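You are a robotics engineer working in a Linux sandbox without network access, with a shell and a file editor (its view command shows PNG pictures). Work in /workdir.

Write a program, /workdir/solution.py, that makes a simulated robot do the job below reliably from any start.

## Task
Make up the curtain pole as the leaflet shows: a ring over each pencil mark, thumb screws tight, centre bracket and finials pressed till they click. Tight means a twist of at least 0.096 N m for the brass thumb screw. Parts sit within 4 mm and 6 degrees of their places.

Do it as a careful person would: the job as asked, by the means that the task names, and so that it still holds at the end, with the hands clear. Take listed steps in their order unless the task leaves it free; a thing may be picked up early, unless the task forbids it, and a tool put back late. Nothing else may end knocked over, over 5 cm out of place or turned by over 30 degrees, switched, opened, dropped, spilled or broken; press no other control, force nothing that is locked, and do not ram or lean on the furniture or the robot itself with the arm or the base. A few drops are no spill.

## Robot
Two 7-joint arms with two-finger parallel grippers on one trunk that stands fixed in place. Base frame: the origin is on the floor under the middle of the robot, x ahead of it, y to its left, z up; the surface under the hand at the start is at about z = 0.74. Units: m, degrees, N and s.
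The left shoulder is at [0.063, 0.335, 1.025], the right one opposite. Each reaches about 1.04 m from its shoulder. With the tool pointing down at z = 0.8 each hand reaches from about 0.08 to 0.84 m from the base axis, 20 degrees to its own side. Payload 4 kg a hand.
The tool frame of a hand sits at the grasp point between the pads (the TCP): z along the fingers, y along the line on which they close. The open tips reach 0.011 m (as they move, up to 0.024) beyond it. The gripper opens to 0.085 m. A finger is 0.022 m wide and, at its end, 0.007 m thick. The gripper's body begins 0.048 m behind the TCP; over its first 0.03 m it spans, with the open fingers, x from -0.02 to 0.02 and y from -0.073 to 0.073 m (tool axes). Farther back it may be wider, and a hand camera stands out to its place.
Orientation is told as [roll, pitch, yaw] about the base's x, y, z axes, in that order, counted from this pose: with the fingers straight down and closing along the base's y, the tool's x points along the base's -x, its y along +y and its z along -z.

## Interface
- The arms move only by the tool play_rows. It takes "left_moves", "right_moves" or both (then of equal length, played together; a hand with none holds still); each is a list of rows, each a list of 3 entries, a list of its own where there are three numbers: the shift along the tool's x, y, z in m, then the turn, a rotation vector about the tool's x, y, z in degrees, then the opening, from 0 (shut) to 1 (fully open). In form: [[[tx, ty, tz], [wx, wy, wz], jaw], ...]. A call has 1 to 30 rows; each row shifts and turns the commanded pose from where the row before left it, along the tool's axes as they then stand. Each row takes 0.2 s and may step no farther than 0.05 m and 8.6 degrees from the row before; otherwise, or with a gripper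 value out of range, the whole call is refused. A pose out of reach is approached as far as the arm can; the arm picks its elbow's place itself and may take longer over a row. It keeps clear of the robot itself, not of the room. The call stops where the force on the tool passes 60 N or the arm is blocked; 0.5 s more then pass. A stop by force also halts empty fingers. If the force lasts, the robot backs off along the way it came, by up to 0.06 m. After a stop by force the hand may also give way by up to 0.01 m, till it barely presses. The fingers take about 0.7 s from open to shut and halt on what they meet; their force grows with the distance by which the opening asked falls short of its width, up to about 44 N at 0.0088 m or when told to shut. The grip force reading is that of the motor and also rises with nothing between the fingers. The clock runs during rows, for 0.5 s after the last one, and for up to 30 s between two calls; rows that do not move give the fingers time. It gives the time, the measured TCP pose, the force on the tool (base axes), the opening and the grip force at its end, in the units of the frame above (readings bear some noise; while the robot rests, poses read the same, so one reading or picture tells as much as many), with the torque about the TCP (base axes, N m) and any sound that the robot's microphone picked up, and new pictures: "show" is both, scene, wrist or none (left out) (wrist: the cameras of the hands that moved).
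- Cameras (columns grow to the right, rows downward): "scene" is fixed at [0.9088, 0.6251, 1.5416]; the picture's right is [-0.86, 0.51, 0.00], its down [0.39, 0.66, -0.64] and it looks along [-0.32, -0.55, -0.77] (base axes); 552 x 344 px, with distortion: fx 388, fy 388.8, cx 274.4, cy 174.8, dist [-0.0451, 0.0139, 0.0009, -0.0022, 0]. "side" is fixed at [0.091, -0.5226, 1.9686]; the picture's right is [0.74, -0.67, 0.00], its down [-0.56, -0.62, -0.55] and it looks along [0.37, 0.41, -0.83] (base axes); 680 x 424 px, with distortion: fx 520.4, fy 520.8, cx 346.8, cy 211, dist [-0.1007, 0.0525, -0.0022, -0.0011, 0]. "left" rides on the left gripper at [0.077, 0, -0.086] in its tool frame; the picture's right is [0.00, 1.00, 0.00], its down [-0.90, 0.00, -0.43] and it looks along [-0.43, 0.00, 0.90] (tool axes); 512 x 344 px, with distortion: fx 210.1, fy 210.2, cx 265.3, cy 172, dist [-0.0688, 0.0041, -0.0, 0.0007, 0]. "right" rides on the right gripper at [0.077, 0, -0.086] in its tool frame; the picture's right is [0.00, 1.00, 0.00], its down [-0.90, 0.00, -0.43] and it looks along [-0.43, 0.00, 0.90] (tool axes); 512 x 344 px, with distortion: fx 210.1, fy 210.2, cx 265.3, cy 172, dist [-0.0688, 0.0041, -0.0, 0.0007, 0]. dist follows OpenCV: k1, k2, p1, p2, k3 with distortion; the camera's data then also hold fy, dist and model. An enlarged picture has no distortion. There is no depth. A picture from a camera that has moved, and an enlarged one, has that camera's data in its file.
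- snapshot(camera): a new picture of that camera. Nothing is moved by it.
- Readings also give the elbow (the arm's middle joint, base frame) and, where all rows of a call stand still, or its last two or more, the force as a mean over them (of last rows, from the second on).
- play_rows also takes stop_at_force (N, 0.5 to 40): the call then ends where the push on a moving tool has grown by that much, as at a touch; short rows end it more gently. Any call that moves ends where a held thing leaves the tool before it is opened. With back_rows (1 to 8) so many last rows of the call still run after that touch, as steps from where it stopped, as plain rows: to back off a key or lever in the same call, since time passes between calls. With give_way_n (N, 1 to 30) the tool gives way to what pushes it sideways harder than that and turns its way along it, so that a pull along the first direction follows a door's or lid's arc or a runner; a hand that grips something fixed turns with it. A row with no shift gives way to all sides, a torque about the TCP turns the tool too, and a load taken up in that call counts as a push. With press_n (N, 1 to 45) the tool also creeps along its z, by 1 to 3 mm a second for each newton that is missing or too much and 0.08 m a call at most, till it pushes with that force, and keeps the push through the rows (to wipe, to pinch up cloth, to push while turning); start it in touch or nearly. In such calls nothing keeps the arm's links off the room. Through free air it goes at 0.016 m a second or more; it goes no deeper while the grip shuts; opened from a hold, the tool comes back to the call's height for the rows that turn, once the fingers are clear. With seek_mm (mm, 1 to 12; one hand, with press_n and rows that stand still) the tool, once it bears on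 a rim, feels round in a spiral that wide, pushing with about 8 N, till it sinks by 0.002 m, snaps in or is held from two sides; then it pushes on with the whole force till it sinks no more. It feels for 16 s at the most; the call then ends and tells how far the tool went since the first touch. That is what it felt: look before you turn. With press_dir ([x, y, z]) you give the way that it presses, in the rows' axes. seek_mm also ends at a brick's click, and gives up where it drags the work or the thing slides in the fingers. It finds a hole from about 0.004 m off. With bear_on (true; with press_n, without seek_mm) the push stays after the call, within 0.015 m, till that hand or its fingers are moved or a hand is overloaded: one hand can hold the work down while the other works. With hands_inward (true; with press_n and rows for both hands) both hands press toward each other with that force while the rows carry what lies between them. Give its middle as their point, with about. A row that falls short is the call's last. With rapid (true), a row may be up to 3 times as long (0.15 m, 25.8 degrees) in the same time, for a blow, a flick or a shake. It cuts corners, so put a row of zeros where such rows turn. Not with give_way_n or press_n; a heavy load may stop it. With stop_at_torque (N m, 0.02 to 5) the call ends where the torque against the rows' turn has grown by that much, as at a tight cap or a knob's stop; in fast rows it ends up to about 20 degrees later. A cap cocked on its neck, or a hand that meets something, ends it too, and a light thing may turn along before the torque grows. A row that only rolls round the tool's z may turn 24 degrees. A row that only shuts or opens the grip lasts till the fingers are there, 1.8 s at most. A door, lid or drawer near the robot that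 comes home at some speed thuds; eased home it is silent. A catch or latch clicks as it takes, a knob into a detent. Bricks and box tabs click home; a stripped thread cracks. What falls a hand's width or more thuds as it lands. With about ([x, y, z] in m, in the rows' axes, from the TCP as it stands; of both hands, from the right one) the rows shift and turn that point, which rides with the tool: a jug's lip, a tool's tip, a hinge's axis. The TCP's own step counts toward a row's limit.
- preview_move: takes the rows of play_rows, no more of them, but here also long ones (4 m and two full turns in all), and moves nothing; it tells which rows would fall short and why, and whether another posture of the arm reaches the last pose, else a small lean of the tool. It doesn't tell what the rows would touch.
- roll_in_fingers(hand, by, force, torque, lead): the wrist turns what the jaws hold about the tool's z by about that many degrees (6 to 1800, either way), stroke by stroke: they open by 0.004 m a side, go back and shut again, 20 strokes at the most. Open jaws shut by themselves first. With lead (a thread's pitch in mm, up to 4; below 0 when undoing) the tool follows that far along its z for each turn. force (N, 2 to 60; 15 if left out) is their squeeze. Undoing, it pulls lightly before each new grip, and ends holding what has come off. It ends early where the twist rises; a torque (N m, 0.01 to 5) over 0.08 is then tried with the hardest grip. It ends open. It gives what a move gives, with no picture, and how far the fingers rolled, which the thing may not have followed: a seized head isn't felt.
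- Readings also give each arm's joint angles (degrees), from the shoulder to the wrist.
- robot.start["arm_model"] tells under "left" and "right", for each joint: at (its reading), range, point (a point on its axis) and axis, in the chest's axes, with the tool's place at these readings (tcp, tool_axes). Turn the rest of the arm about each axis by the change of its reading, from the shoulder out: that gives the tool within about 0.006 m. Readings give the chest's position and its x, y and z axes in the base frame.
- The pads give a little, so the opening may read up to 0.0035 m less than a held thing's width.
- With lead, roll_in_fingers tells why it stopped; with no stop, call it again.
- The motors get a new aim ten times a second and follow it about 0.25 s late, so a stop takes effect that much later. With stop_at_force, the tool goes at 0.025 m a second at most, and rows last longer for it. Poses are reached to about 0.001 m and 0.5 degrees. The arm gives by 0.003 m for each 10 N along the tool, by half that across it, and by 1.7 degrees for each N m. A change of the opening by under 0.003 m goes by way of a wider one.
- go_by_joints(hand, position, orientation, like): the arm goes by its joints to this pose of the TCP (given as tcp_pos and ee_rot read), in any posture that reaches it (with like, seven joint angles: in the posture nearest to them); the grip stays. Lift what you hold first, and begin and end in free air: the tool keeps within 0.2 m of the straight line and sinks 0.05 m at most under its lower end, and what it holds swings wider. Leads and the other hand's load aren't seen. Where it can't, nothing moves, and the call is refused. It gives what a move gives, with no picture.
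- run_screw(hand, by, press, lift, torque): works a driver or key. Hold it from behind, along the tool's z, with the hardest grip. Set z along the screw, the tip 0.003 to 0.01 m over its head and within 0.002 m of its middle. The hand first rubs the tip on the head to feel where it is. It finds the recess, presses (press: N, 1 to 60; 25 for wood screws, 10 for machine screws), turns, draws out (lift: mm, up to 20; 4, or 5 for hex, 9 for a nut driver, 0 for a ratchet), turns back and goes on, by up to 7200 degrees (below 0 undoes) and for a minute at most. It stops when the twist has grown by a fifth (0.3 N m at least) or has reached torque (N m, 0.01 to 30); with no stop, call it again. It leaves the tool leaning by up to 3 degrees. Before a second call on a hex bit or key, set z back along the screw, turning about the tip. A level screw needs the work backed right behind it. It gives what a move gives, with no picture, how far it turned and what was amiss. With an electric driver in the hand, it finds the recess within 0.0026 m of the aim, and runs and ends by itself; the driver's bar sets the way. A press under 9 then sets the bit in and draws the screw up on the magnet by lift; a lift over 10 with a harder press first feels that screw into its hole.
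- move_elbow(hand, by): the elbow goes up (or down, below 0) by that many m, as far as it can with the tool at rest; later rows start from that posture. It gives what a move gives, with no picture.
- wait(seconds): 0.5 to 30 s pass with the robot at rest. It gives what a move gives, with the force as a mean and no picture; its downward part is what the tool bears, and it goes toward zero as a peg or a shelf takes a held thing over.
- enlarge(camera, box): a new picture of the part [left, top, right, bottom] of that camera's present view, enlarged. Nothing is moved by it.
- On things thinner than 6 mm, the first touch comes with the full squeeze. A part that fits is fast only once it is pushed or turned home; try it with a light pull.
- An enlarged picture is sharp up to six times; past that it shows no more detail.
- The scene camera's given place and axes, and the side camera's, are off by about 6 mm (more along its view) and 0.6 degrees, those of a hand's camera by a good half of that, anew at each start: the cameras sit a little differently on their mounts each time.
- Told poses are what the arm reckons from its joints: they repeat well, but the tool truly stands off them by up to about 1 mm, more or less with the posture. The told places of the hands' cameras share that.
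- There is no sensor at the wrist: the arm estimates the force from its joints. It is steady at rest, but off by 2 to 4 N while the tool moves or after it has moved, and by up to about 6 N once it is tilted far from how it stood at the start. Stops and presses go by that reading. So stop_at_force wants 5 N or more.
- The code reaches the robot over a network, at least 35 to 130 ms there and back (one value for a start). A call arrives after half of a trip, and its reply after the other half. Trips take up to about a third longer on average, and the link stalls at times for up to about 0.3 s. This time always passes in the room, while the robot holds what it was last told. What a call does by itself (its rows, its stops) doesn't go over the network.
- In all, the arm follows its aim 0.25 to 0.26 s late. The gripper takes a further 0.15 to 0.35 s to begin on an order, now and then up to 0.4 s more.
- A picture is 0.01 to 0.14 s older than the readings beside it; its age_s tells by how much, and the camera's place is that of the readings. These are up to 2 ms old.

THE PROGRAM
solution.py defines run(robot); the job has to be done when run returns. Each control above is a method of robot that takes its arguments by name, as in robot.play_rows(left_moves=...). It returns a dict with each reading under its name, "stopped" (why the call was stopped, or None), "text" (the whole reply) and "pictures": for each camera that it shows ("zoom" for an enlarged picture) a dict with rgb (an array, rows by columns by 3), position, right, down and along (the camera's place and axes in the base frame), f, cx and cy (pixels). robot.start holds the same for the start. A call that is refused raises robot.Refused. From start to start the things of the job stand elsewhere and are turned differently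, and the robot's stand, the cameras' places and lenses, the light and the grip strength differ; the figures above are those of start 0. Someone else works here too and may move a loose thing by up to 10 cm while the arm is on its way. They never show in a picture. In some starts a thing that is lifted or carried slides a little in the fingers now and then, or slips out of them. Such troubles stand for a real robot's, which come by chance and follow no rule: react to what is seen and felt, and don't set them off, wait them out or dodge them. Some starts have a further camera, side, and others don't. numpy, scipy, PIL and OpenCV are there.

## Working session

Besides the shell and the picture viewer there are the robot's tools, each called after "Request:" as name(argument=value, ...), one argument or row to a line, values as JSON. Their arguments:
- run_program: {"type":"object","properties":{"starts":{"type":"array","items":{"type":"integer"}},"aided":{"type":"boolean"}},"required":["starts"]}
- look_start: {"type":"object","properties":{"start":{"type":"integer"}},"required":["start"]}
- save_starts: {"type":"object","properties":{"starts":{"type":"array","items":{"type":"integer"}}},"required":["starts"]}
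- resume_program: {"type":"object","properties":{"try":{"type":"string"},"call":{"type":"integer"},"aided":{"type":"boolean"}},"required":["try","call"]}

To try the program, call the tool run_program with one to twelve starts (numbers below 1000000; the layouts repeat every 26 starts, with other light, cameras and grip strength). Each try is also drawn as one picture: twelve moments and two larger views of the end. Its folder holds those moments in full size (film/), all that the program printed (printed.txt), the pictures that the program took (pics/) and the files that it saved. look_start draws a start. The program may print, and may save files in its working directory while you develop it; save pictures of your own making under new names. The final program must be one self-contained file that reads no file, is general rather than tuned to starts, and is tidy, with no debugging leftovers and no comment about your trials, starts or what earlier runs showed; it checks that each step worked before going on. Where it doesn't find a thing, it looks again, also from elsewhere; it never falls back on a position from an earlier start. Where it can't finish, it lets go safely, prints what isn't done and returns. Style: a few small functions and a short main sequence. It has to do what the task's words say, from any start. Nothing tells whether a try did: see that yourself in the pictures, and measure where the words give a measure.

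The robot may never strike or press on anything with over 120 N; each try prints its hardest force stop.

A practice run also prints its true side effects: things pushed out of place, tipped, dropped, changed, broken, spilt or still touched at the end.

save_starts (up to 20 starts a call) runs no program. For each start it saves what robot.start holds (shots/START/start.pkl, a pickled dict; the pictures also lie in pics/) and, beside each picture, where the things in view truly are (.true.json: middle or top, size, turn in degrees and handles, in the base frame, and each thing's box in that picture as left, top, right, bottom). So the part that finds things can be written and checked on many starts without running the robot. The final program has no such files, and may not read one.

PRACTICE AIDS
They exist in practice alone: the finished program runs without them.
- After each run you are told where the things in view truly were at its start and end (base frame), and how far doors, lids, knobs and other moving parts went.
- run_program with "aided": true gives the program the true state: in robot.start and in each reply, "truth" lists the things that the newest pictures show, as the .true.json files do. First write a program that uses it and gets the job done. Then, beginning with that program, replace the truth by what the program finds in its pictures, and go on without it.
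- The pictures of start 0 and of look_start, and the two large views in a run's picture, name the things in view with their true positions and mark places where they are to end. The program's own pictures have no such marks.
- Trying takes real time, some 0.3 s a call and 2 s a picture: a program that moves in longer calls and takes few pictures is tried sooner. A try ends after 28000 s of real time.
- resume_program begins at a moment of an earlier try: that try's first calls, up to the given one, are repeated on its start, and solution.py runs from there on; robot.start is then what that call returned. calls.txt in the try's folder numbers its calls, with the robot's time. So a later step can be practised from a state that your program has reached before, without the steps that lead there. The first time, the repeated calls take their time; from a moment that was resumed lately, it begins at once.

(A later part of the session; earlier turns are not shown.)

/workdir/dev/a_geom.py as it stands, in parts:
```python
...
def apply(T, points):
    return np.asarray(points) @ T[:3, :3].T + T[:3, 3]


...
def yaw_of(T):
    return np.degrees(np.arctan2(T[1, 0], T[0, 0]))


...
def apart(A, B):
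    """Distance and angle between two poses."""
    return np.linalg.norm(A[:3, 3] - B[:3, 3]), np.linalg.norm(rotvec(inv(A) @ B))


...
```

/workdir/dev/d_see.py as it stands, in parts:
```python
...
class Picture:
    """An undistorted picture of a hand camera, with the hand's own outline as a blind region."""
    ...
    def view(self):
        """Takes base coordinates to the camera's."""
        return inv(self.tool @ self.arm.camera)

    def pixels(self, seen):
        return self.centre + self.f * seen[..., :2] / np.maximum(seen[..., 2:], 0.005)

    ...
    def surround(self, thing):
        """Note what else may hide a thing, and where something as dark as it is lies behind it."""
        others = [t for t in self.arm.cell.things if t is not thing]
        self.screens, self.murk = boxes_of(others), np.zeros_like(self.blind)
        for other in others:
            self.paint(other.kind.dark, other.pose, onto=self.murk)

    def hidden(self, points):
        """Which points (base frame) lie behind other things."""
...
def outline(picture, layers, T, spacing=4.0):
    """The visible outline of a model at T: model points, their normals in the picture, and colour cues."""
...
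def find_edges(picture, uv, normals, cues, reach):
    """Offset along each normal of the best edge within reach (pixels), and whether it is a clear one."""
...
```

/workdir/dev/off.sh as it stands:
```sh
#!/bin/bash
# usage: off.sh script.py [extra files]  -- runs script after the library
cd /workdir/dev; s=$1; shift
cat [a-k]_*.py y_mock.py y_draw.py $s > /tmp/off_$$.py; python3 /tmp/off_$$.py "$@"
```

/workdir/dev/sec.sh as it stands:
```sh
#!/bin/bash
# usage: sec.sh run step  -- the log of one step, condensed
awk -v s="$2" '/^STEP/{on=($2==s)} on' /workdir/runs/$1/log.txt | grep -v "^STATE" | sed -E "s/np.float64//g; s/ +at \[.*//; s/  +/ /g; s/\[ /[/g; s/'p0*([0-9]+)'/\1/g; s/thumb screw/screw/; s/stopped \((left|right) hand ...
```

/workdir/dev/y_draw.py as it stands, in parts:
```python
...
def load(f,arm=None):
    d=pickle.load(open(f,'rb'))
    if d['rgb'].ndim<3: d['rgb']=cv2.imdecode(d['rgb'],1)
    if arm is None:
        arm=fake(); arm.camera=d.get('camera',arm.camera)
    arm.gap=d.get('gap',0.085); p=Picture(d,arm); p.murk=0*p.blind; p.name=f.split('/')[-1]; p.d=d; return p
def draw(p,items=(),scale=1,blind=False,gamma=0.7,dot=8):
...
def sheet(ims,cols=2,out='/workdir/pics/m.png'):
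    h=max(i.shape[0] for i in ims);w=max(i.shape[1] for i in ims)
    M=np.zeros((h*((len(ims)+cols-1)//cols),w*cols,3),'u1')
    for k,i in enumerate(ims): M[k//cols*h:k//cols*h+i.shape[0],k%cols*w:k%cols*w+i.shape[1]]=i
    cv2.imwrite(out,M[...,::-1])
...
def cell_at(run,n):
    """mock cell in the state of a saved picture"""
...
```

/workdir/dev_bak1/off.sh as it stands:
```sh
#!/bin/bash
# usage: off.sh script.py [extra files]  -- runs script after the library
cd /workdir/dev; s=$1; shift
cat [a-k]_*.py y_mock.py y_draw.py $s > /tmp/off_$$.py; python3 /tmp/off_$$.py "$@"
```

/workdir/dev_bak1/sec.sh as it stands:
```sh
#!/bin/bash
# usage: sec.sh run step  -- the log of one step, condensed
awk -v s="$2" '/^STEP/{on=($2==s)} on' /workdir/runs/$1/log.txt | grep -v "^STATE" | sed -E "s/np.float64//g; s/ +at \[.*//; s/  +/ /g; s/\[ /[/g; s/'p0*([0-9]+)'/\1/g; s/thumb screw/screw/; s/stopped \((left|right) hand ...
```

```bash
cd /workdir/dev; cat i_steps.py; cat v.py y_draw.py y_plain.txt y_seq.txt y_mock.py
```

```text
# ---------------------------------------------------------------- places on the batten (end is 1 or -1, along its y)

POLE_START, POLE_END, SLEEVE_MIDDLE, SHOE_STOP = 0.002, 0.204, 0.02, 0.1945
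DROOP = 2.3          # degrees by which a half pole hangs in the centre bracket until its end bracket carries it
THREAD, THREAD_LENGTH = 6 * 360, 0.006     # from a thumb screw's first touch to its seat
FLUTES = 24
HANGING = POLE_RADIUS + RING_WIRE - RING_RADIUS


def facing(end):
    return turn(Z, 90 - 90 * end)


def sleeve(end):
    """The frame about which a half pole tilts; y points to the pole's tip."""
    return facing(end) @ shift(0, SLEEVE_MIDDLE, POLE_AXIS)


def pole_place(end, droop=0.0):
    return sleeve(end) @ turn(X, -droop) @ shift(y=POLE_START - SLEEVE_MIDDLE)


def screw_place(end, to_go=0.0):
    return shift(0, SLEEVE_MIDDLE * end, POLE_AXIS + POLE_RADIUS + THREAD_LENGTH * to_go / THREAD)


def around(pole, y, drop=0.0):
    """The place of a ring that is around a seated pole, at this distance along the batten."""
    start, along = pole.local[:3, 3], pole.local[:3, 1]
    return pose(start + along * (y - start[1]) / along[1] + drop * Z)


def seated_at(cell, kind, place):
    middle = pose(kind.middle)
    return next((t for t in cell.seated(kind) if apart(t.place @ middle, place @ middle)[0] < 0.012), None)


def pole_at(cell, end):
    return seated_at(cell, POLE, pole_place(end))


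def arm_at(cell, end):
    return cell.arms["left" if end > 0 else "right"]


def see_pole(arms, end, droop_spread):
    cell = arms[0].cell
    pole = pole_at(cell, end)
    pictures = [arm.look(apply(pole.pose, box((0, 130, 0), (16, 180, 16)))) for arm in arms]
    return refit(pictures, pole, (0.4, 2, 0.4, droop_spread, 0, 1), 0.004, cell.batten.pose @ sleeve(end))


# ---------------------------------------------------------------- pressing, holding down and checking

def hand_boxes(T, gap):
    """The room that a hand takes, roughly."""
    return [(T @ shift(x, 0, z), size) for x, z, size in (
        (0, 0.005, (0.03, gap + 0.03, 0.045)), (0, -0.05, (0.042, 0.6 * gap + 0.085, 0.07)),
        (0, -0.2, (0.088, 0.088, 0.24)), (0.07, -0.135, (0.07, 0.09, 0.125)))]


def bring_tips(arm, points, direction, beside):
    """Bring the shut fingers just short of one of these points of the work, to push along a direction (batten
    frame), clear of the other hand at the poses `beside`. Gives the poses by which to go back."""
    cell = arm.cell
    toward = [cell.batten.pose @ pose(point, Rotation.align_vectors(direction, -Z)[0].as_matrix()) for point in points]
    tips = [T @ Grip((0, 0, 0.007), heading, lean, 0, 0, -0.009 * (lean > 0)).pose
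            for T in toward for lean in (0, 20, 35, 50) for heading in range(0, 360, 30)]
    moves = [([T @ shift(z=-0.06), T, T], [0, 0]) for T in tips]
    room = [(T, np.add(size, 0.04)) for tool in beside for T, size in hand_boxes(tool, arm.other.gap)]
    cost, k = easiest(arm, moves, cell.obstacles(more=room))
    expect(np.isfinite(cost), "no room to press on the work")
    arm.open_to(0)
    arm.travel(*moves[k][0])
    arm.go(moves[k][0][-1])
    return moves[k][0][1::-1]


@contextlib.contextmanager
def held_down(arm, end, beside=()):
    """While this arm pushes along the batten at one end, the other holds it down toward the other end."""
    helper = arm.other
    points = [(0, -0.238 * end, PLATE_TOP), (-0.02, -0.238 * end, PLATE_TOP), (-0.028, -0.13 * end, 0.022)]
    back = bring_tips(helper, points, -Z, [arm.pose, *beside])
    helper.press(-Z, 25, bear_on=True)
    yield
    helper.go(*back)


def press_till_click(arm, part, direction, forces):
    """Press along a direction, harder each time, until the part has been heard to click."""
    for newtons in forces:
        if not arm.cell.clicked:
            arm.press(direction, newtons)
    arm.press(direction, 1)
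    part.fast = arm.cell.clicked


def push_with_tips(arm, part, point, direction, forces):
    """Push a seated part home by a point of it."""
    back = bring_tips(arm, [apply(part.local, point)], direction, [arm.other.pose])
    arm.cell.clicked = False
    press_till_click(arm, part, direction, forces)
    arm.go(*back)


def push_inward(cell, part, point, end, forces):
    arm = arm_at(cell, end)
    arm.park()
    with held_down(arm, end):
        push_with_tips(arm, part, point, -end * Y, forces)


def look_over(cell, y):
    """Bring the nearer hand's camera before this place along the batten; gives the arm."""
    target = apply(cell.batten.pose, (0, y, 0.07))
    arm = arm_at(cell, target[1] + 0.06)
    arm.other.park()
    view = viewpoint(target, yaw_of(cell.batten.pose), 55, 0.22)
    if np.any(np.greater(apart(arm.pose, view), (0.05, 10))):
        arm.travel(view)
    return arm


def sits(arm, part):
    """Whether a part is seen within 3 mm and 4 degrees of its place."""
    middle = pose(part.kind.middle)
    check_batten(arm, (part.place @ middle)[1, 3])
    picture = arm.look(apply(part.pose, part.kind.corners), 0.012)
    spread = (1.5, 3, 1, 3, 0, 5) if part.kind is RING else (1, 3, 1, 1, 1, 1)
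    part.missing = not accept(part, *fit_along(picture, part, spread, 0.004, part.pose @ middle))
    distance, degrees = apart(part.local @ middle, part.place @ middle)
    log('    PLACE', part.kind.name, not part.missing, np.round((part.local @ middle - part.place @ middle)[:3, 3] * 1000, 1), round(degrees, 1))
    return not part.missing and distance < 0.003 and degrees < 4


def confirm(cell, part, mend):
    """Look at a part that has been left on the batten, and mend its seat if need be."""
    for tries_left in (2, 1, 0):
        if sits(look_over(cell, apply(part.place, part.kind.middle)[1]), part):
            part.local = part.place
            return
        expect(tries_left and not part.missing, f"the {part.kind.name} is not in its place")
        mend()


def slide_in(arm, start, home, direction, newtons):
    """Slide the load from one pose on the batten to another, a little past it, and see that it got there."""
    for _ in range(3):
        line_up(arm, start)
        arm.move(tool_for(arm, pose(0.003 * direction) @ home), speed=0.025, stop_at_force=newtons)
        check_batten(arm, home[1, 3], reach=0.007)
        check_grip(arm)
        see_load(arm)
        log('    SHORT', (home[:3, 3] - on_batten(arm.cell, arm.load)[:3, 3]) * 1000)
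        if (home[:3, 3] - on_batten(arm.cell, arm.load)[:3, 3]) @ direction < 0.003:
            return
    raise Trouble(f"the {arm.load.kind.name} does not go in")


# ---------------------------------------------------------------- the leaflet's steps
# Each step does what is still to be done of it, and then looks at the result.

def make_room(cell):
    """Parts that the growing work would hem in are first moved to where the hands can get at them."""
    work = Thing(WORK, np.eye(4))
    work.carrier = cell.batten
    for thing in cell.loose(SCREW) + cell.loose(END) + cell.loose(FINIAL):
        ways = [Way(0.4 * rank, arm, grip) for arm in cell.arms.values() for rank, grip in enumerate(thing.kind.grips)]
        cell.things.append(work)
        later, places = way_from(thing, thing.pose, ways).cost, resting_places(cell, thing)
        cell.things.remove(work)
        if later > way_from(thing, thing.pose, ways).cost + 12:
            way = way_by_relay(thing, ways, places, 1)
            if way is not NO_WAY:
                carry(way)
                set_down(way.arm, way.path[0])


def fit_centre_bracket(cell):
    home = shift(z=PLATE_TOP)
    if not seated_at(cell, CENTRE, home):
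        start = shift(z=0.022) @ home
        arm = fetch(cell, CENTRE, [start, home])
        cell.clicked = False
        slide_in(arm, start, shift(z=0.003) @ home, -Z, 8)
        press_till_click(arm, arm.load, -Z, (12, 20))
        let_go(arm, cell.batten, home)
    bracket = seated_at(cell, CENTRE, home)

    def press():
        push_with_tips(look_over(cell, 0), bracket, (0, 0, BLOCK_TOP - PLATE_TOP), -Z, (15, 28, 40))

    confirm(cell, bracket, press)
    if not bracket.fast:
        press()
    expect(bracket.fast, "the centre bracket has not clicked")


def fit_pole(cell, end):
    home = pole_place(end)
    if not pole_at(cell, end):
        start = home @ shift(y=0.042)
        arm = fetch(cell, POLE, [start, home], [arm_at(cell, end)])
        with held_down(arm, end, [tool_for(arm, home)]):
            slide_in(arm, start, home, -end * Y, 14)
            arm.load.place = pole_place(end, DROOP)
            let_go(arm, cell.batten, arm.load.place)
    pole = pole_at(cell, end)
    confirm(cell, pole, lambda: push_inward(cell, pole, (0, 0.216, 0), end, (12,)))


def start_screw(cell, end):
    """Stand a thumb screw in its hole and give it the first part of a turn."""
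    resting = screw_place(end, THREAD)
    start = shift(z=0.009) @ resting
    arm = fetch(cell, SCREW, [start, resting, resting @ turn(Z, -20), resting @ turn(Z, -40)])
    arm.load.place = screw_place(end)
    for _ in range(3):
        line_up(arm, start)
        arm.move(tool_for(arm, shift(z=-0.005) @ resting), speed=0.01, stop_at_force=5)
        height = on_batten(cell, arm.load)[2, 3] - resting[2, 3]
        log('    screw rests at', height * 1000)
        if height < 0.0014:
            break
    arm.move(*[tool_for(arm, shift(z=height - 0.002) @ resting @ turn(Z, -a)) for a in range(0, 41, 8)])
    let_go(arm, cell.batten, screw_place(end, THREAD - 40))


def flute_phase(picture, screw):
    """Where the flutes of a screw's knob stand, as an angle in which a whole turn is one flute."""
    a = np.linspace(0, 2 * np.pi, 240, endpoint=False)
    rim = np.stack([np.c_[r * np.cos(a), r * np.sin(a), np.full(len(a), 0.0217)] for r in (0.0085, 0.009, 0.0095)])
    uv = picture.pixels(apply(picture.view @ screw.pose, rim))
    level = np.log(picture.colours(uv).sum(2) + 10)
    level -= ndimage.uniform_filter1d(level, len(a) // FLUTES, mode="wrap")
    return np.degrees(np.angle(np.sum(level * ~picture.under(picture.blind, uv) * np.exp(1j * FLUTES * a))))


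def swings(cell, end, heading, grip, degrees):
    """Tool poses that turn a seated screw clockwise, about this heading of the hand."""
    steps = np.linspace(degrees / 2, -degrees / 2, int(degrees / 8.4) + 2)
    return [cell.batten.pose @ screw_place(end) @ turn(Z, heading + a) @ grip.pose for a in steps]


def stroke(arm, tools):
    """Grip the knob, turn it through these tool poses, let go and swing back."""
    arm.open_to(0)
    expect(abs(arm.gap - SCREW.grips[0].width) < 0.003, "the fingers have missed the thumb screw")
    arm.move(*tools[1:], spin=45)
    arm.opening = 0.028
    arm.play(arm.still() + arm.rows(tools[-2::-1], 0.1, 45))


def see_knob(arm, screw):
    """Follow the batten, which may shift a little under the strokes, by the knob between the fingers."""
    picture = arm.look(apply(screw.pose, (0, 0, 0.018)), 0.02)
    local = screw.local
    screw.missing = not refit([picture], screw, (5, 5, 0.1, 0.1, 0.1, 0), 0.007)
    expect(not screw.missing, "the thumb screw is not in its hole")
    drift, phase = screw.pose @ inv(local) @ inv(arm.cell.batten.pose), flute_phase(picture, screw)
    arm.cell.batten.pose, screw.local = drift @ arm.cell.batten.pose, local
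    return phase


def reach_knob(cell, screw, end):
    """Bring a hand over a screw's knob; gives the arm, and the heading and grip that suit the strokes."""
    choices = [(arm, heading, grip) for arm in cell.arms.values() for heading in range(-60, 61, 15) for grip in SCREW.grips[:3]]
    moves = [swings(cell, end, heading, grip, 80)[::2] for _, heading, grip in choices]
    obstacles = cell.obstacles([screw])
    costs = [c[0].cost([m[0] @ shift(z=-0.06)] + m, [0.028] * len(m), obstacles) for c, m in zip(choices, moves)]
    expect(np.isfinite(min(costs)), "no room to turn the thumb screw")
    (arm, heading, grip), tools = choices[np.argmin(costs)], moves[np.argmin(costs)]
    arm.other.park()
    arm.travel(tools[0] @ shift(z=-0.06), *tools)
    arm.open_to(0.034)
    check_batten(arm, 0)
    see_knob(arm, screw)
    arm.go(swings(cell, end, heading, grip, 80)[0])
    return arm, heading, grip


def tighten_screw(cell, screw, end):
    """Turn a started screw with long strokes to near its seat, then with short ones until the pads, at their
    hardest grip, slip on the knob twice running: that takes about twice the twist that counts as tight."""
    arm, heading, grip = reach_knob(cell, screw, end)
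    to_go = min((screw.local[2, 3] - screw.place[2, 3]) / THREAD_LENGTH, 1) * THREAD
    for count in range(int(to_go - 100) // 80):
        if count % 6 == 0:
            see_knob(arm, screw)
            arm.settle(swings(cell, end, heading, grip, 80)[0])
        stroke(arm, swings(cell, end, heading, grip, 80))
        screw.local = screw_place(end, to_go - 80 * (count + 1))
    slips, short = 0, 1.5 * 360 / FLUTES
    arm.go(*swings(cell, end, heading + 25, grip, 30), swings(cell, end, heading, grip, short)[0])
    phase = see_knob(arm, screw)
    for _ in range(int(1.2 * THREAD / short)):
        arm.settle(swings(cell, end, heading, grip, short)[0])
        stroke(arm, swings(cell, end, heading, grip, short))
        before, phase = phase, see_knob(arm, screw)
        slips = slips + 1 if abs((phase - before + 180) % 360 - 180) < 50 else 0
        log('    flute', round((phase - before) % 360), slips)
        if slips == 2:
            screw.local, screw.fast = screw.place, True
            break
    arm.go(arm.aim @ shift(z=-0.06))
    expect(screw.fast, "the thumb screw does not get tight")


def fit_screw(cell, end):
    if not seated_at(cell, SCREW, screw_place(end)):
        start_screw(cell, end)
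    screw = seated_at(cell, SCREW, screw_place(end))
    if not screw.fast:
        tighten_screw(cell, screw, end)
    confirm(cell, screw, lambda: tighten_screw(cell, screw, end))


def lower_ring(arm, end, y):
    """Take the ring, which is around the pole, to this place along it and let it hang there."""
    pole = pole_at(arm.cell, end)
    arm.go(tool_for(arm, around(pole, y)), speed=0.08)
    check_batten(arm, y)
    check_grip(arm)
    arm.settle(tool_for(arm, around(pole, y, HANGING + 0.002)))
    arm.move(tool_for(arm, around(pole, y, HANGING - 0.001)), speed=0.02)
    arm.load.place = around(pole, y, HANGING)
    let_go(arm, arm.cell.batten, arm.load.place)


def shift_ring(cell, ring, end, y):
    """Take a ring that hangs beside its mark and hang it anew."""
    pole = pole_at(cell, end)
    path = [cell.batten.pose @ T for T in (ring.local, around(pole, ring.local[1, 3]), around(pole, y))]
    way = cheapest(ways_to_bring(ring, path, list(cell.arms.values())))
    expect(way is not NO_WAY, "no room to shift the ring")
    grasp(way._replace(here=way.there, thing=ring))
    way.arm.go(tool_for(way.arm, around(pole, on_batten(cell, ring)[1, 3])), speed=0.03)
    lower_ring(way.arm, end, y)


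def hang_ring(cell, end, mark):
    pole, y = pole_at(cell, end), mark * end
    if not seated_at(cell, RING, around(pole, y, HANGING)):
        arm = fetch(cell, RING, [around(pole, 0.24 * end), around(pole, y), around(pole, y, HANGING + 0.0006)])
        arm.go(tool_for(arm, around(pole, 0.24 * end)))
        lower_ring(arm, end, y)
    ring = seated_at(cell, RING, around(pole, y, HANGING))
    ring.place = around(pole, y, HANGING)
    confirm(cell, ring, lambda: shift_ring(cell, ring, end, y))


@contextlib.contextmanager
def held_level(arm, end, beside):
    """While this arm works at the pose `beside`, the other takes the drooping pole between two rings and levels it."""
    cell, helper, pole = arm.cell, arm.other, pole_at(arm.cell, end)
    point = np.array([0, (MARKS[0] + MARKS[1]) / 2 - POLE_START, 0])
    holds = [pose(point) @ turn(Y, -roll * end) @ Grip((0, 0, 0), -90, -skew, 0.016, 0.008).pose
             for skew in (15, 0, 30) for roll in (70, 55, 40)]
    moves = [([pole.pose @ hold @ shift(z=-0.06), pole.pose @ hold], [0.03]) for hold in holds]
    cost, k = easiest(helper, moves, cell.obstacles([pole], hand_boxes(beside, arm.gap)))
    expect(np.isfinite(cost), "no room to lift the half pole")
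    helper.open_to(0.03)
    helper.travel(*moves[k][0])
    expect(see_pole([helper, arm], end, 0.5), "the half pole is not in its place")
    helper.go(pole.pose @ holds[k])
    helper.open_to(0)
    in_hand = inv(helper.pose) @ pole.pose
    pole.pose = helper.pose @ shift(y=-apply(in_hand, point)[1]) @ in_hand
    for _ in range(3):
        pivot, in_hand = cell.batten.pose @ sleeve(end), inv(helper.pose) @ pole.pose
        lift = pose(R=Rotation.align_vectors(Y, (inv(pivot) @ pole.pose)[:3, 1])[0].as_matrix())
        helper.settle(pivot @ lift @ inv(pivot) @ helper.pose)
        pole.pose = helper.pose @ in_hand
        see_pole([helper, arm], end, 1)
        if apart(around(pole, POLE_END * end), shift(0, POLE_END * end, POLE_AXIS))[0] < 0.001:
            break
    yield
    helper.open_to(0.03)
    helper.go(helper.pose @ shift(z=-0.06))


def slide_into_shoe(arm, end, start, home):
    """Lower the end bracket onto the batten beyond the pole's tip, and slide it over the pole into its shoe."""
    for _ in range(3):
        line_up(arm, start)
        arm.move(tool_for(arm, shift(z=-0.008) @ start), speed=0.008, stop_at_force=6)
        sunk = on_batten(arm.cell, arm.load)[2, 3] - PLATE_TOP - 0.0005
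        arm.move(tool_for(arm, shift(0, -0.003 * end, sunk) @ home), speed=0.02, stop_at_force=10)
        check_batten(arm, 0.17 * end, reach=0.007)
        check_grip(arm)
        if on_batten(arm.cell, arm.load)[1, 3] * end < SHOE_STOP + 0.003:
            return
        arm.go(tool_for(arm, shift(z=-0.004) @ start), speed=0.04)
    raise Trouble("the end bracket does not go into its shoe")


def fit_end_bracket(cell, end):
    home = shift(0, SHOE_STOP * end, PLATE_TOP)
    if not seated_at(cell, END, home):
        start = shift(0, 0.04 * end, 0.004) @ home
        beyond = shift(y=0.016 * end) @ start
        arm = fetch(cell, END, [beyond, start, shift(z=-0.004) @ start, home], [arm_at(cell, end)])
        with held_level(arm, end, tool_for(arm, home)):
            arm.go(tool_for(arm, beyond))
            slide_into_shoe(arm, end, start, home)
        let_go(arm, cell.batten, home)
    bracket, pole = seated_at(cell, END, home), pole_at(cell, end)
    pole.local = pole.place = pole_place(end, 0.3)
    for ring in cell.seated(RING):
        if ring.place[1, 3] * end > 0:
            ring.local = around(pole, ring.local[1, 3], HANGING)
    confirm(cell, bracket, lambda: push_inward(cell, bracket, (0, 0.007 * end, 0.02), end, (12,)))


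def fit_finial(cell, end):
    home = facing(end) @ shift(0, POLE_END, POLE_AXIS) @ turn(X, -90)
    if not seated_at(cell, FINIAL, home):
        start = home @ shift(z=0.022)
        arm = fetch(cell, FINIAL, [start, home], [arm_at(cell, end)])
        with held_down(arm, end, [tool_for(arm, home)]):
            cell.clicked = False
            slide_in(arm, start, home @ shift(z=0.003), -end * Y, 8)
            press_till_click(arm, arm.load, -end * Y, (10, 15, 20))
            let_go(arm, cell.batten, home)
    finial = seated_at(cell, FINIAL, home)

    def press():
        push_inward(cell, finial, (0, 0, 0.05), end, (12, 20, 28))

    confirm(cell, finial, press)
    if not finial.fast:
        press()
    expect(finial.fast, "the finial has not clicked")
# usage: off.sh v.py rundir [names...]  draws fits on pictures
import glob,os
run='/workdir/runs/'+sys.argv[1]; names=sys.argv[2:]
fits=pickle.load(open(run+'/fits.pkl','rb')) if os.path.exists(run+'/fits.pkl') else []
K={v.name:v for v in list(globals().values()) if isinstance(v,Kind)}
files=[f'{run}/p{int(n):04d}.pkl' for n in names] if names else sorted(glob.glob(run+'/p0*.pkl'))
ims=[]
for f in files:
    p=load(f); p.name=p.name[:-4]
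    ims.append(draw(p,[(K[k].layers,T) for ps,k,T0,T in fits if p.name in ps]))
sc=float(os.environ.get('S',1))
if sc!=1: ims=[cv2.resize(i,None,fx=sc,fy=sc,interpolation=cv2.INTER_AREA) for i in ims]
sheet(ims,int(os.environ.get('C',3)),'/workdir/pics/m2.png')
def fake(): return types.SimpleNamespace(camera=CAMERA_AS_TOLD.copy(),gap=0.085,other=types.SimpleNamespace(gap=0.085,pose=shift(0,0,5)))
def load(f,arm=None):
    d=pickle.load(open(f,'rb'))
    if d['rgb'].ndim<3: d['rgb']=cv2.imdecode(d['rgb'],1)
    if arm is None:
        arm=fake(); arm.camera=d.get('camera',arm.camera)
    arm.gap=d.get('gap',0.085); p=Picture(d,arm); p.murk=0*p.blind; p.name=f.split('/')[-1]; p.d=d; return p
def draw(p,items=(),scale=1,blind=False,gamma=0.7,dot=8):
    im=cv2.resize((255*(p.rgb/255)**gamma).astype('u1'),None,fx=scale,fy=scale,interpolation=cv2.INTER_CUBIC)
    if blind:
        cs,_=cv2.findContours(p.blind,cv2.RETR_LIST,cv2.CHAIN_APPROX_NONE); cv2.drawContours(im,[(c*scale).astype(int) for c in cs],-1,(0,128,255),1)
    for layers,T in items:
        pts,n,c=outline(p,layers,T,6.0)
        for u in p.pixels(apply(p.view@T,pts)): cv2.circle(im,tuple(np.round(((u+0.5)*scale-0.5)*16).astype(int)),dot,(0,255,0),-1,cv2.LINE_AA,4)
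    cv2.putText(im,getattr(p,'name',''),(4,14),0,0.5,(255,0,255),1)
    return im
def sheet(ims,cols=2,out='/workdir/pics/m.png'):
    h=max(i.shape[0] for i in ims);w=max(i.shape[1] for i in ims)
    M=np.zeros((h*((len(ims)+cols-1)//cols),w*cols,3),'u1')
    for k,i in enumerate(ims): M[k//cols*h:k//cols*h+i.shape[0],k%cols*w:k%cols*w+i.shape[1]]=i
    cv2.imwrite(out,M[...,::-1])
K={v.name:v for v in list(globals().values()) if isinstance(v,Kind)}
def cell_at(run,n):
    """mock cell in the state of a saved picture"""
    import re
    p=load(f'/workdir/runs/{run}/p{int(n):04d}.pkl'); d=p.d; c=mock_cell(int(re.findall(r'start(\d+)',run)[0])%26)
    c.things=[Thing(K[k],T) for k,T,_ in d['things']]; c.batten=next((t for t in c.things if t.kind is BATTEN),None)
    a=c.arms[d['side']]; c.robot._set(a.side,d['T'],d['q']); c.robot._set(a.other.side,d['other_T'],d['other_q']); c.robot.r[a.side+'_finger_gap']=d['gap']; c.reply.update(c.robot.r)
    for x in c.arms.values(): x.aim=x.pose
    a.camera=d['camera']; a.opening=d['gap']; p.arm=a; c.__dict__.update(d.get('bounds',{}))
    for t,(k,T,cc) in zip(c.things,d['things']):
        if cc=='batten': t.ride(c.batten)
        elif cc=='hand': t.ride(min(c.arms.values(),key=lambda x:apart(x.pose,T)[0]))
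    return c,a,p
run='/workdir/runs/'+sys.argv[1]
ims=[draw(load(f'{run}/p{int(n):04d}.pkl')) for n in sys.argv[2:]]
sheet(ims,3,'/workdir/pics/m2.png')
# offline run of the whole sequence with perfect perception
log=lambda *a:None; tr=where=scene=save_state=lambda *a,**k:None
def refit(*a,**k): return True
Arm.look=lambda *a,**k:None
def check_grip(arm): pass
def see_load(arm): return True
def see_batten(*a,**k): return True
def sits(arm,part): return True
def stroke(arm,tools): pass
_bt=bring_tips
def bring_tips(arm,points,d,b):
    r=_bt(arm,points,d,b); L=inv(arm.cell.batten.pose)@r[0]; OUT.append(f'<{L[1,3]*100:.0f} {angle(L[:3,2],-Z):.0f}>'); return r
_ph=[0]
def see_knob(arm,screw): return 0
def _press(self,*a,**k): self.cell.clicked=True
Arm.press=_press
_open=Arm.open_to
def _o(self,o):
    _open(self,o)
    if o==0 and self.grip: self.cell.robot.r[self.side+'_finger_gap']=self.grip.width; self.cell.reply.update(self.cell.robot.r)
Arm.open_to=_o
_gap=Arm.gap
Arm.gap=property(lambda s: s.grip.width if s.load else float(s.read('finger_gap')))
OUT=[]
_plan=plan
def plan(cell,kind,path,arms):
    t0=time.time(); w=_plan(cell,kind,path,arms); OUT.append(f"{kind.name.split()[0][:2]}{w.arm.side[0].upper()}{kind.grips.index(w.grip)}:{w.cost:.0f}"+('' if w.path is path else f'>{np.round(w.path[0][:2,3],2)}')+(f'({time.time()-t0:.0f}s)' if time.time()-t0>4 else '')); return w
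_sd=set_down
def set_down(arm,T): OUT.append(f'[down {arm.load.kind.name[:3]} {arm.side[0]}{arm.load.kind.grips.index(arm.grip)}]'); _sd(arm,T)
_route=Arm.route
def _r(self,p):
    l=_route(self,p)
    if l is None: OUT.append('noroute:'+'/'.join(f.name for f in __import__('traceback').extract_stack()[-5:-2]))
    return l
Arm.route=_r
def one(n):
    del OUT[:]; t0=time.time(); c=mock_cell(n); c.table=cv2.convexHull(np.vstack([apply(t.pose,t.kind.corners)[:,:2] for t in c.things]).astype(np.float32))
    steps=[(make_room,),(fit_centre_bracket,)]+[(f,e) for f in (fit_pole,fit_screw) for e in (1,-1)]+[(hang_ring,e,m) for e in (1,-1) for m in MARKS]+[(f,e) for f in (fit_end_bracket,fit_finial) for e in (1,-1)]
    try:
        for a in c.arms.values(): a.park()
        for f,*a in steps: f(c,*a)
    except Trouble as e: OUT.append(f'FAIL {f.__name__}{a} {e}')
    return f"{n} {time.time()-t0:.0f}s "+' '.join(OUT)
if __name__=='__main__':
    import multiprocessing as mp
    with mp.Pool() as p:
        for r in p.imap(one,[int(a) for a in sys.argv[1:]] or range(26)): print(r,flush=True)
import sys,pickle,types,time
sys.path.insert(0,'/workdir/dev')
from truth import truth as true_things, start as start_of
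np.set_printoptions(precision=4,suppress=True,linewidth=170)
class Mock:
    class Refused(Exception): pass
    def __init__(s,n):
        s.start=start_of(n); s.r={k:v for k,v in s.start.items() if k!='pictures'}; s.T={}; s.trace=[]
    def _set(s,h,T,q):
        s.r[h+'_tcp_pos']=T[:3,3].tolist(); s.r[h+'_ee_rot']=Rotation.from_matrix(T[:3,:3]@TOOL_DOWN).as_euler('xyz',degrees=True).tolist(); s.r[h+'_joint angles']=list(q)
    def _get(s,h): return pose(s.r[h+'_tcp_pos'],Rotation.from_euler('xyz',s.r[h+'_ee_rot'],degrees=True).as_matrix()@TOOL_DOWN)
    def go_by_joints(s,hand,position,orientation,like):
        T=pose(position,Rotation.from_euler('xyz',orientation,degrees=True).as_matrix()@TOOL_DOWN); s._set(hand,T,like); s.trace.append((hand,np.round(position,2).tolist(),np.round(like).astype(int).tolist()))
        return dict(s.r,stopped=None,text='')
    def play_rows(s,left_moves=None,right_moves=None,**k):
        for h,rows in (('left',left_moves),('right',right_moves)):
            if not rows: continue
            T=s._get(h); q=np.array(s.r[h+'_joint angles'])
            for t,w,j in rows:
                T=T@twist(np.r_[t,np.radians(w)]); J,st=postures(h,T); c=np.abs(J-q).max(1)+np.where(np.isinf(st),30,st); q=J[c.argmin()]
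            s._set(h,T,q); s.r[h+'_finger_gap']=rows[-1][2]*0.085
        return dict(s.r,stopped=None,text='')
KINDS={'oak batten':BATTEN,'centre bracket':CENTRE,'end bracket':END,'half pole':POLE,'brass thumb screw':SCREW,'brass ball finial':FINIAL,'brass curtain ring':RING}
def from_truth(tt):
    things=[]
    for t in tt:
        k=KINDS.get(t['name']); x,y,z=t['centre']
        if k is None: continue
        if k is BATTEN: T=standing(x,y,TABLE,(t['yaw']+180)%180-90)
        elif k is POLE: T=standing(x,y,TABLE+IN_CRADLE,(t['yaw']+90)%180-90)
        elif k is RING: T=standing(x,y,TABLE+IN_RACK,(t['yaw']+180)%180-90)
        elif k is SCREW and t['tilt']>150: T=standing(x,y,TABLE+0.022)@turn(X,180)
        else: T=standing(x,y,TABLE,t['yaw']+90)
        things.append(Thing(k,T))
    poles=sorted([t for t in things if t.kind is POLE],key=lambda t:t.pose[0,3]); rings=[t for t in things if t.kind is RING]
    if len(poles)==2:
        T=poles[0].pose.copy(); T[:3,3]=(poles[0].pose[:3,3]+poles[1].pose[:3,3])/2; T[2,3]=TABLE; things.append(Thing(CRADLE,T))
        poles[0].pose=poles[0].pose@shift(y=-0.108); poles[1].pose=poles[1].pose@turn(Z,180)@shift(y=-0.108)
    if len(rings)==6:
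        T=rings[0].pose.copy(); T[:3,3]=np.mean([r.pose[:3,3] for r in rings],0); T[2,3]=TABLE; things.append(Thing(RACK,T))
    return things
def mock_cell(n):
    cell=Cell(Mock(n)); cell.things=from_truth(true_things(n)); cell.batten=next(t for t in cell.things if t.kind is BATTEN)
    cell.front=0.5; ys=[t.pose[1,3] for t in cell.things]; cell.left=max(0.42,max(ys)+0.04); cell.right=min(-0.54,min(ys)-0.04)
    return cell
def why(cell,thing,tools,opening):
    ts=[t for t in cell.things if t is not thing]; ob=cell.obstacles([thing])
    names=[t.kind.name for t in ts for _ in t.kind.room]+['table','left','right','rear','rear']
    g=gaps_to(ob,moved_balls(along_path(tools),hand_balls(opening))); o=np.argsort(g)[:3]
    return [(names[k],round(g[k]*1000,1)) for k in o]
```

```bash
cd /workdir/dev; ./sec.sh 031_start160 13 | head -60; S=0.9 C=2 ./off.sh v.py 031_start160 461 506
```

```text
STEP 13 left end bracket
 PLAN end bracket left grip 0 4.8 direct
 #445 734.6 go r0 [0.6 -0.3803 1.0395] [0.2 22.0 179.9] F [-0.2 0.7 -0.5] g 0.0127 0.0 [-44, 28, -58, 89, 32, 55, -20] 
 #446 741.4 go l0 [0.5523 -0.159 0.811] [0.3 61.7 85.2] F [0.1 1.0 -0.2] g 0.0127 0.1 [-3, 78, -53, 79, -24, 26, 107] 
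 #447 742.6 pl l1 [0.5522 -0.1584 0.8102] [0.3 62.1 85.2] F [-0.35 0.86 -0.25] g 0.0499 0.0 
 fit end bracket [448] d=[-2.49 0.17 -0.02] r=[0. 0.02 0.57] q=1.00 n=159
 #449 744.1 pl l1 [0.5522 -0.1584 0.8102] [0.3 62.1 85.2] F [-0.34 1.02 -0.17] g 0.0279 0.2 
 #450 745.6 pl l4 [0.5446 -0.2205 0.7777] [0.3 62.1 85.6] F [-1.9 1.5 0.4] g 0.0279 0.1 
 fit end bracket [451] d=[-0.36 0.06 0.02] r=[0. 0.01 0.37] q=0.98 n=133
 #452 746.6 pl l1 [0.5444 -0.2196 0.7781] [0.2 62.1 86.1] F [-1.8 1.2 0.1] g 0.0279 0.0 
 #453 748.0 pl l1 [0.5445 -0.2196 0.7781] [0.1 62.1 86.0] F [-1.49 1.3 0.36] g 0.0139 39.7 
 fit end bracket [454] d=[-0.76 -0.11 0.02] r=[0. -0. 0.65] q=1.00 n=78
 #455 749.5 pl l4 [0.5429 -0.2197 0.8379] [0.2 62.0 86.1] F [-0.2 1.2 -2.0] g 0.0139 39.5 
 #456 751.4 go l0 [0.5226 -0.2203 0.9898] [0.3 62.0 86.1] F [-1.0 1.9 -1.3] g 0.0139 40.2 [5, 57, -52, 79, -29, 29, 89] 
 #457 757.2 go l0 [0.6066 0.0887 0.851] [0.9 22.9 132.8] F [-1.1 -0.4 -1.5] g 0.0139 40.1 [-12, 51, -52, 93, 49, 37, -10] 
 #458 763.2 go l0 [0.753 0.3002 0.9903] [-0.5 61.9 -178.3] F [0.5 -1.0 -3.4] g 0.0139 40.3 [-31, 49, -60, 107, 133, 47, -111] 
 #459 765.8 go l0 [0.7732 0.3001 0.8456] [-0.4 62.0 -178.0] F [0.1 -1.5 -4.2] g 0.0139 39.6 [-27, 68, -54, 106, 154, 57, -120] 
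 fit end bracket [460] d=[-0.42 -0.5 -0.11] r=[-0.35 0.14 -0.67] q=0.94 n=63
 fit end bracket [460] d=[-0.37 -0.19 -0.55] r=[-0.61 -0.1 -1.11] q=0.95 n=63
 fit batten [461] d=[2.6 -1.57 0.05] r=[-0. 0. 0.4] q=0.57 n=221
 fit batten [461] d=[2.59 -1.54 0.08] r=[-0. 0. 0.44] q=0.56 n=222
 fit batten [461] d=[2.55 -1.99 0.02] r=[-0. -0. 0.46] q=0.25 n=187
 fit batten [461] d=[2.69 -0.82 0.01] r=[-0. -0. 0.42] q=0.21 n=186
 fit batten [461] d=[2.51 -1.34 0. ] r=[-0. 0. 0.41] q=0.25 n=168
 fit batten [461] d=[2.74 -0.59 0.01] r=[-0. -0. 0.42] q=0.18 n=210
TROUBLE left end bracket the batten is not where it was ['fit_end_bracket:1854', 'fetch:1429', 'check_batten:942']
ALLTRUE [('batten', [0.797, 0.05, 0.758], 92.0, 0), ('pole', [0.8, -0.06, 0.827], -169.0, 92), ('bracket', [0.657, -0.099, 0.779], -36.0, 0), ('pole', [0.796, 0.16, 0.827], -9.0, 92), ('bracket', [0.787, 0.301, 0.847], -88.0, 0), ('ring', [0.798, 0.114, 0.818], -88.0, 9), ('ring', [0.798, 0.159, 0.816], -89.0, 10), ('ring', [0.802, -0.102, 0.815], -87.0, 5), ('ring', [0.798, -0.058, 0.816], -88.0, 8), ('ring', [0.797, -0.014, 0.818], -87.0, 8), ('ring', [0.797, 0.202, 0.815], -87.0, 15), ('bracket', [0.797, 0.05, 0.805], 92.0, 0), ('screw', [0.797, 0.03, 0.855], 121.0, 0), ('finial', [0.605, -0.321, 0.765], 77.0, 0), ('screw', [0.796, 0.07, 0.855], 174.0, 0), ('finial', [0.649, -0.188, 0.765], -143.0, 0)]
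 #464 767.3 pl l1 {'stop_at_force': 15} [0.7722 0.3013 0.8451] [0.7 61.9 -177.5] F [0.2 -1.0 -3.8] g 0.0139 39.2 
 #465 770.0 go l0 [0.7523 0.301 0.9899] [0.7 61.9 -177.5] F [0.2 -0.7 -4.4] g 0.0139 39.8 [-32, 49, -60, 108, 134, 46, -111] 
 #466 775.0 go l0 [0.6003 -0.02 1.0302] [0.0 24.9 -179.9] F [-0.1 -0.1 -2.6] g 0.0139 39.4 [19, 40, -44, 67, 49, 70, -64] 
 #468 776.8 go l0 [0.6 0.1204 1.03] [0.1 25.1 -179.9] F [-0.5 -0.4 -2.7] g 0.0139 39.8 [1, 28, -40, 85, 39, 56, -52] 
 #470 778.8 go l0 [0.6 0.2603 1.03] [0.0 24.7 180.0] F [-0.2 -0.2 -2.6] g 0.0139 39.5 [-22, 23, -44, 93, 31, 49, -33] 
 #472 780.9 go l0 [0.6002 0.4 1.03] [0.0 24.6 180.0] F [0.9 -0.3 -3.2] g 0.0139 39.9 [-42, 24, -47, 93, 23, 47, -10] 
 #474 782.1 go l0 [0.6 0.3796 1.0399] [0.0 22.2 180.0] F [0.1 -0.1 -2.5] g 0.0139 39.8 [-37, 23, -44, 90, 21, 52, -11] 
 #475 785.0 go r0 [0.5998 -0.0999 1.0291] [0.3 25.1 180.0] F [1.1 0.4 -0.6] g 0.0127 0.1 [-3, 34, -54, 83, 50, 64, -61] 
 #477 787.0 go r0 [0.6 -0.2401 1.0303] [0.2 25.2 -179.9] F [1.8 2.0 0.2] g 0.0127 0.0 [-20, 24, -46, 93, 34, 50, -38] 
 #479 789.1 go r0 [0.6 -0.3807 1.0294] [-0.3 24.8 179.9] F [-0.2 1.4 1.0] g 0.0127 0.0 [-42, 24, -50, 94, 26, 47, -15] 
 #481 791.0 go r0 [0.6003 -0.5204 1.0299] [-0.1 24.8 -180.0] F [-0.6 0.6 0.8] g 0.0127 0.1 [-58, 31, -54, 86, 24, 51, 3] 
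 fit batten [469, 467] d=[-0.98 0.88 -0.02] r=[0. 0. 0.02] q=0.79 n=142
 batten 0.65 [0.796 0.053 0.758]
 fit ring rack [473, 471] d=[0.78 -1.22 0.04] r=[0. -0. -0.06] q=0.92 n=179
 ring rack 0.91 [0.597 0.333 0.756]
 fit ring [471, 469] d=[0.06 3.23 0. ] r=[0. -0. -0.07] q=0.25 n=85
 fit ring [471, 473] d=[-1.56 2.87 0. ] r=[0. 0. 0.03] q=0.28 n=72
 fit ring [471, 473] d=[-0.64 3.78 0. ] r=[0. 0. -0.67] q=0.21 n=101
 fit ring [473, 471] d=[-0.52 4.43 0. ] r=[0. 0. -0.31] q=0.14 n=131
 fit ring [473, 471] d=[-1.14 3.07 0. ] r=[0. -0. -0.94] q=0.18 n=141
 fit ring [473, 471] d=[-1.12 4.23 0.01] r=[-0. -0. -0.59] q=0.26 n=153
 slots [0.05, 0.06, 0.12, 0.12, 0.07, 0.11]
 fit pole cradle [469, 467] d=[-0.19 -0.15 0.02] r=[0. -0. 0.36] q=0.55 n=207
 pole cradle 0.86 [0.641 0.07 0.752]
 fit half pole [469, 467] d=[-0.39 0.21 -0. ] r=[0. -0. -1.86] q=0.05 n=157
 fit half pole [469, 467] d=[-0.16 0.08 0. ] r=[0. -0. -0.12] q=0.04 n=171
 slots [0.04, 0.04]
 fit screw block [473, 471] d=[-0.64 -1.15 0. ] r=[0. -0. -0.21] q=0.90 n=115
 screw block 0.9 [0.667 0.432 0.749]
 fit end bracket [476, 467] d=[1.13 0.97 -0.01] r=[0. -0. -1.58] q=0.94 n=72
 fit end bracket [476, 467] d=[0.4 0.17 0. ] r=[0. 0. -1.07] q=0.12 n=101
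 fit end bracket [476, 467] d=[0.13 0.62 0. ] r=[-0. 0. 1.43] q=0.22 n=95
 end bracket 0.82 [0.657 -0.097 0.78 ]
```

View /workdir/pics/m2.png

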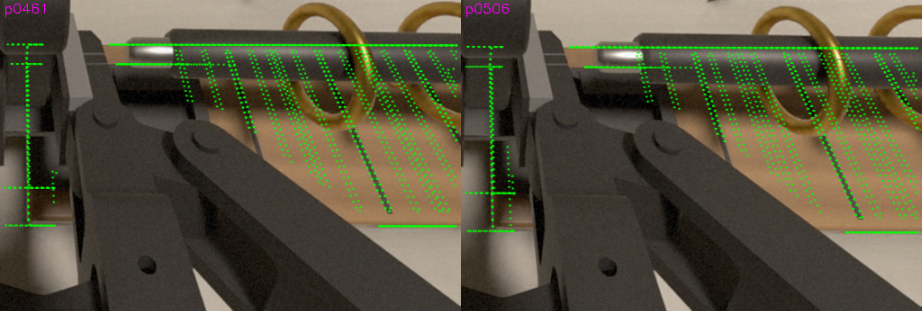

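```bash
cd /workdir/dev; cat > y_match.txt <<'EOF'
# usage: off.sh y_match.txt run kindname n n ... : matched (green) / unmatched (red) points of the first fit of that kind
run=sys.argv[1]; fits=pickle.load(open(f'/workdir/runs/{run}/fits.pkl','rb')); ims=[]
for n in sys.argv[3:]:
    c,a,p=cell_at(run,n); p=Picture(p.d,a); p.name=n
    k,T0,T=[(k,T0,T) for ps,k,T0,T in fits if f'p{int(n):04d}' in ps and sys.argv[2] in k][int(__import__('os').environ.get('I',0))]
    th=min([t for t in c.things if t.kind.name==k],key=lambda t:apart(t.pose,T0)[0]); p.surround(th)
    pts,nr,cu=outline(p,th.kind.layers,T); sh=~p.hidden(apply(T,pts)); pts,nr,cu=pts[sh],nr[sh],cu[sh]
    seen=apply(p.view@T,pts); uv=p.pixels(seen); off,clear=find_edges(p,uv,nr,cu,max(2,0.001*p.f/np.median(seen[:,2])))
    good=clear&(np.abs(off)*seen[:,2]/p.f<0.0006+0.0003)
    im=draw(p,scale=1.5,blind=True)
    for u,g,cl in zip(uv,good,clear): cv2.circle(im,tuple(np.round((u+0.5)*1.5).astype(int)),2,(0,255,0) if g else (255,255,0) if cl else (255,0,0),-1)
    ims.append(im); print(n,good.mean(),T[:3,3],yaw_of(T))
sheet(ims,2,'/workdir/pics/m2.png')
EOF
./off.sh y_match.txt 031_start160 batten 461 506 552 597; grep -n "TRUE batten" ../runs/031_start160/log.txt | cut -c1-80 | tail -3
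```

```text
461 0.5610859728506787 [0.7996 0.0489 0.7396] 2.6197804111847764
506 0.6226415094339622 [0.7988 0.0494 0.74  ] 2.465781840995516
552 0.6232558139534884 [0.7988 0.0492 0.74  ] 2.4053130633741926
597 0.6462264150943396 [0.7988 0.0491 0.74  ] 2.3713862005378066
665:      TRUE batten [0.797, 0.05, 0.758] 92.0 [('f pole', [-1.8, -110.0, 87.0]
700:      TRUE batten [0.797, 0.05, 0.758] 92.0 [('f pole', [-1.8, -110.0, 87.0]
733:      TRUE batten [0.797, 0.05, 0.758] 92.0 [('f pole', [-0.8, -110.0, 87.0]
```

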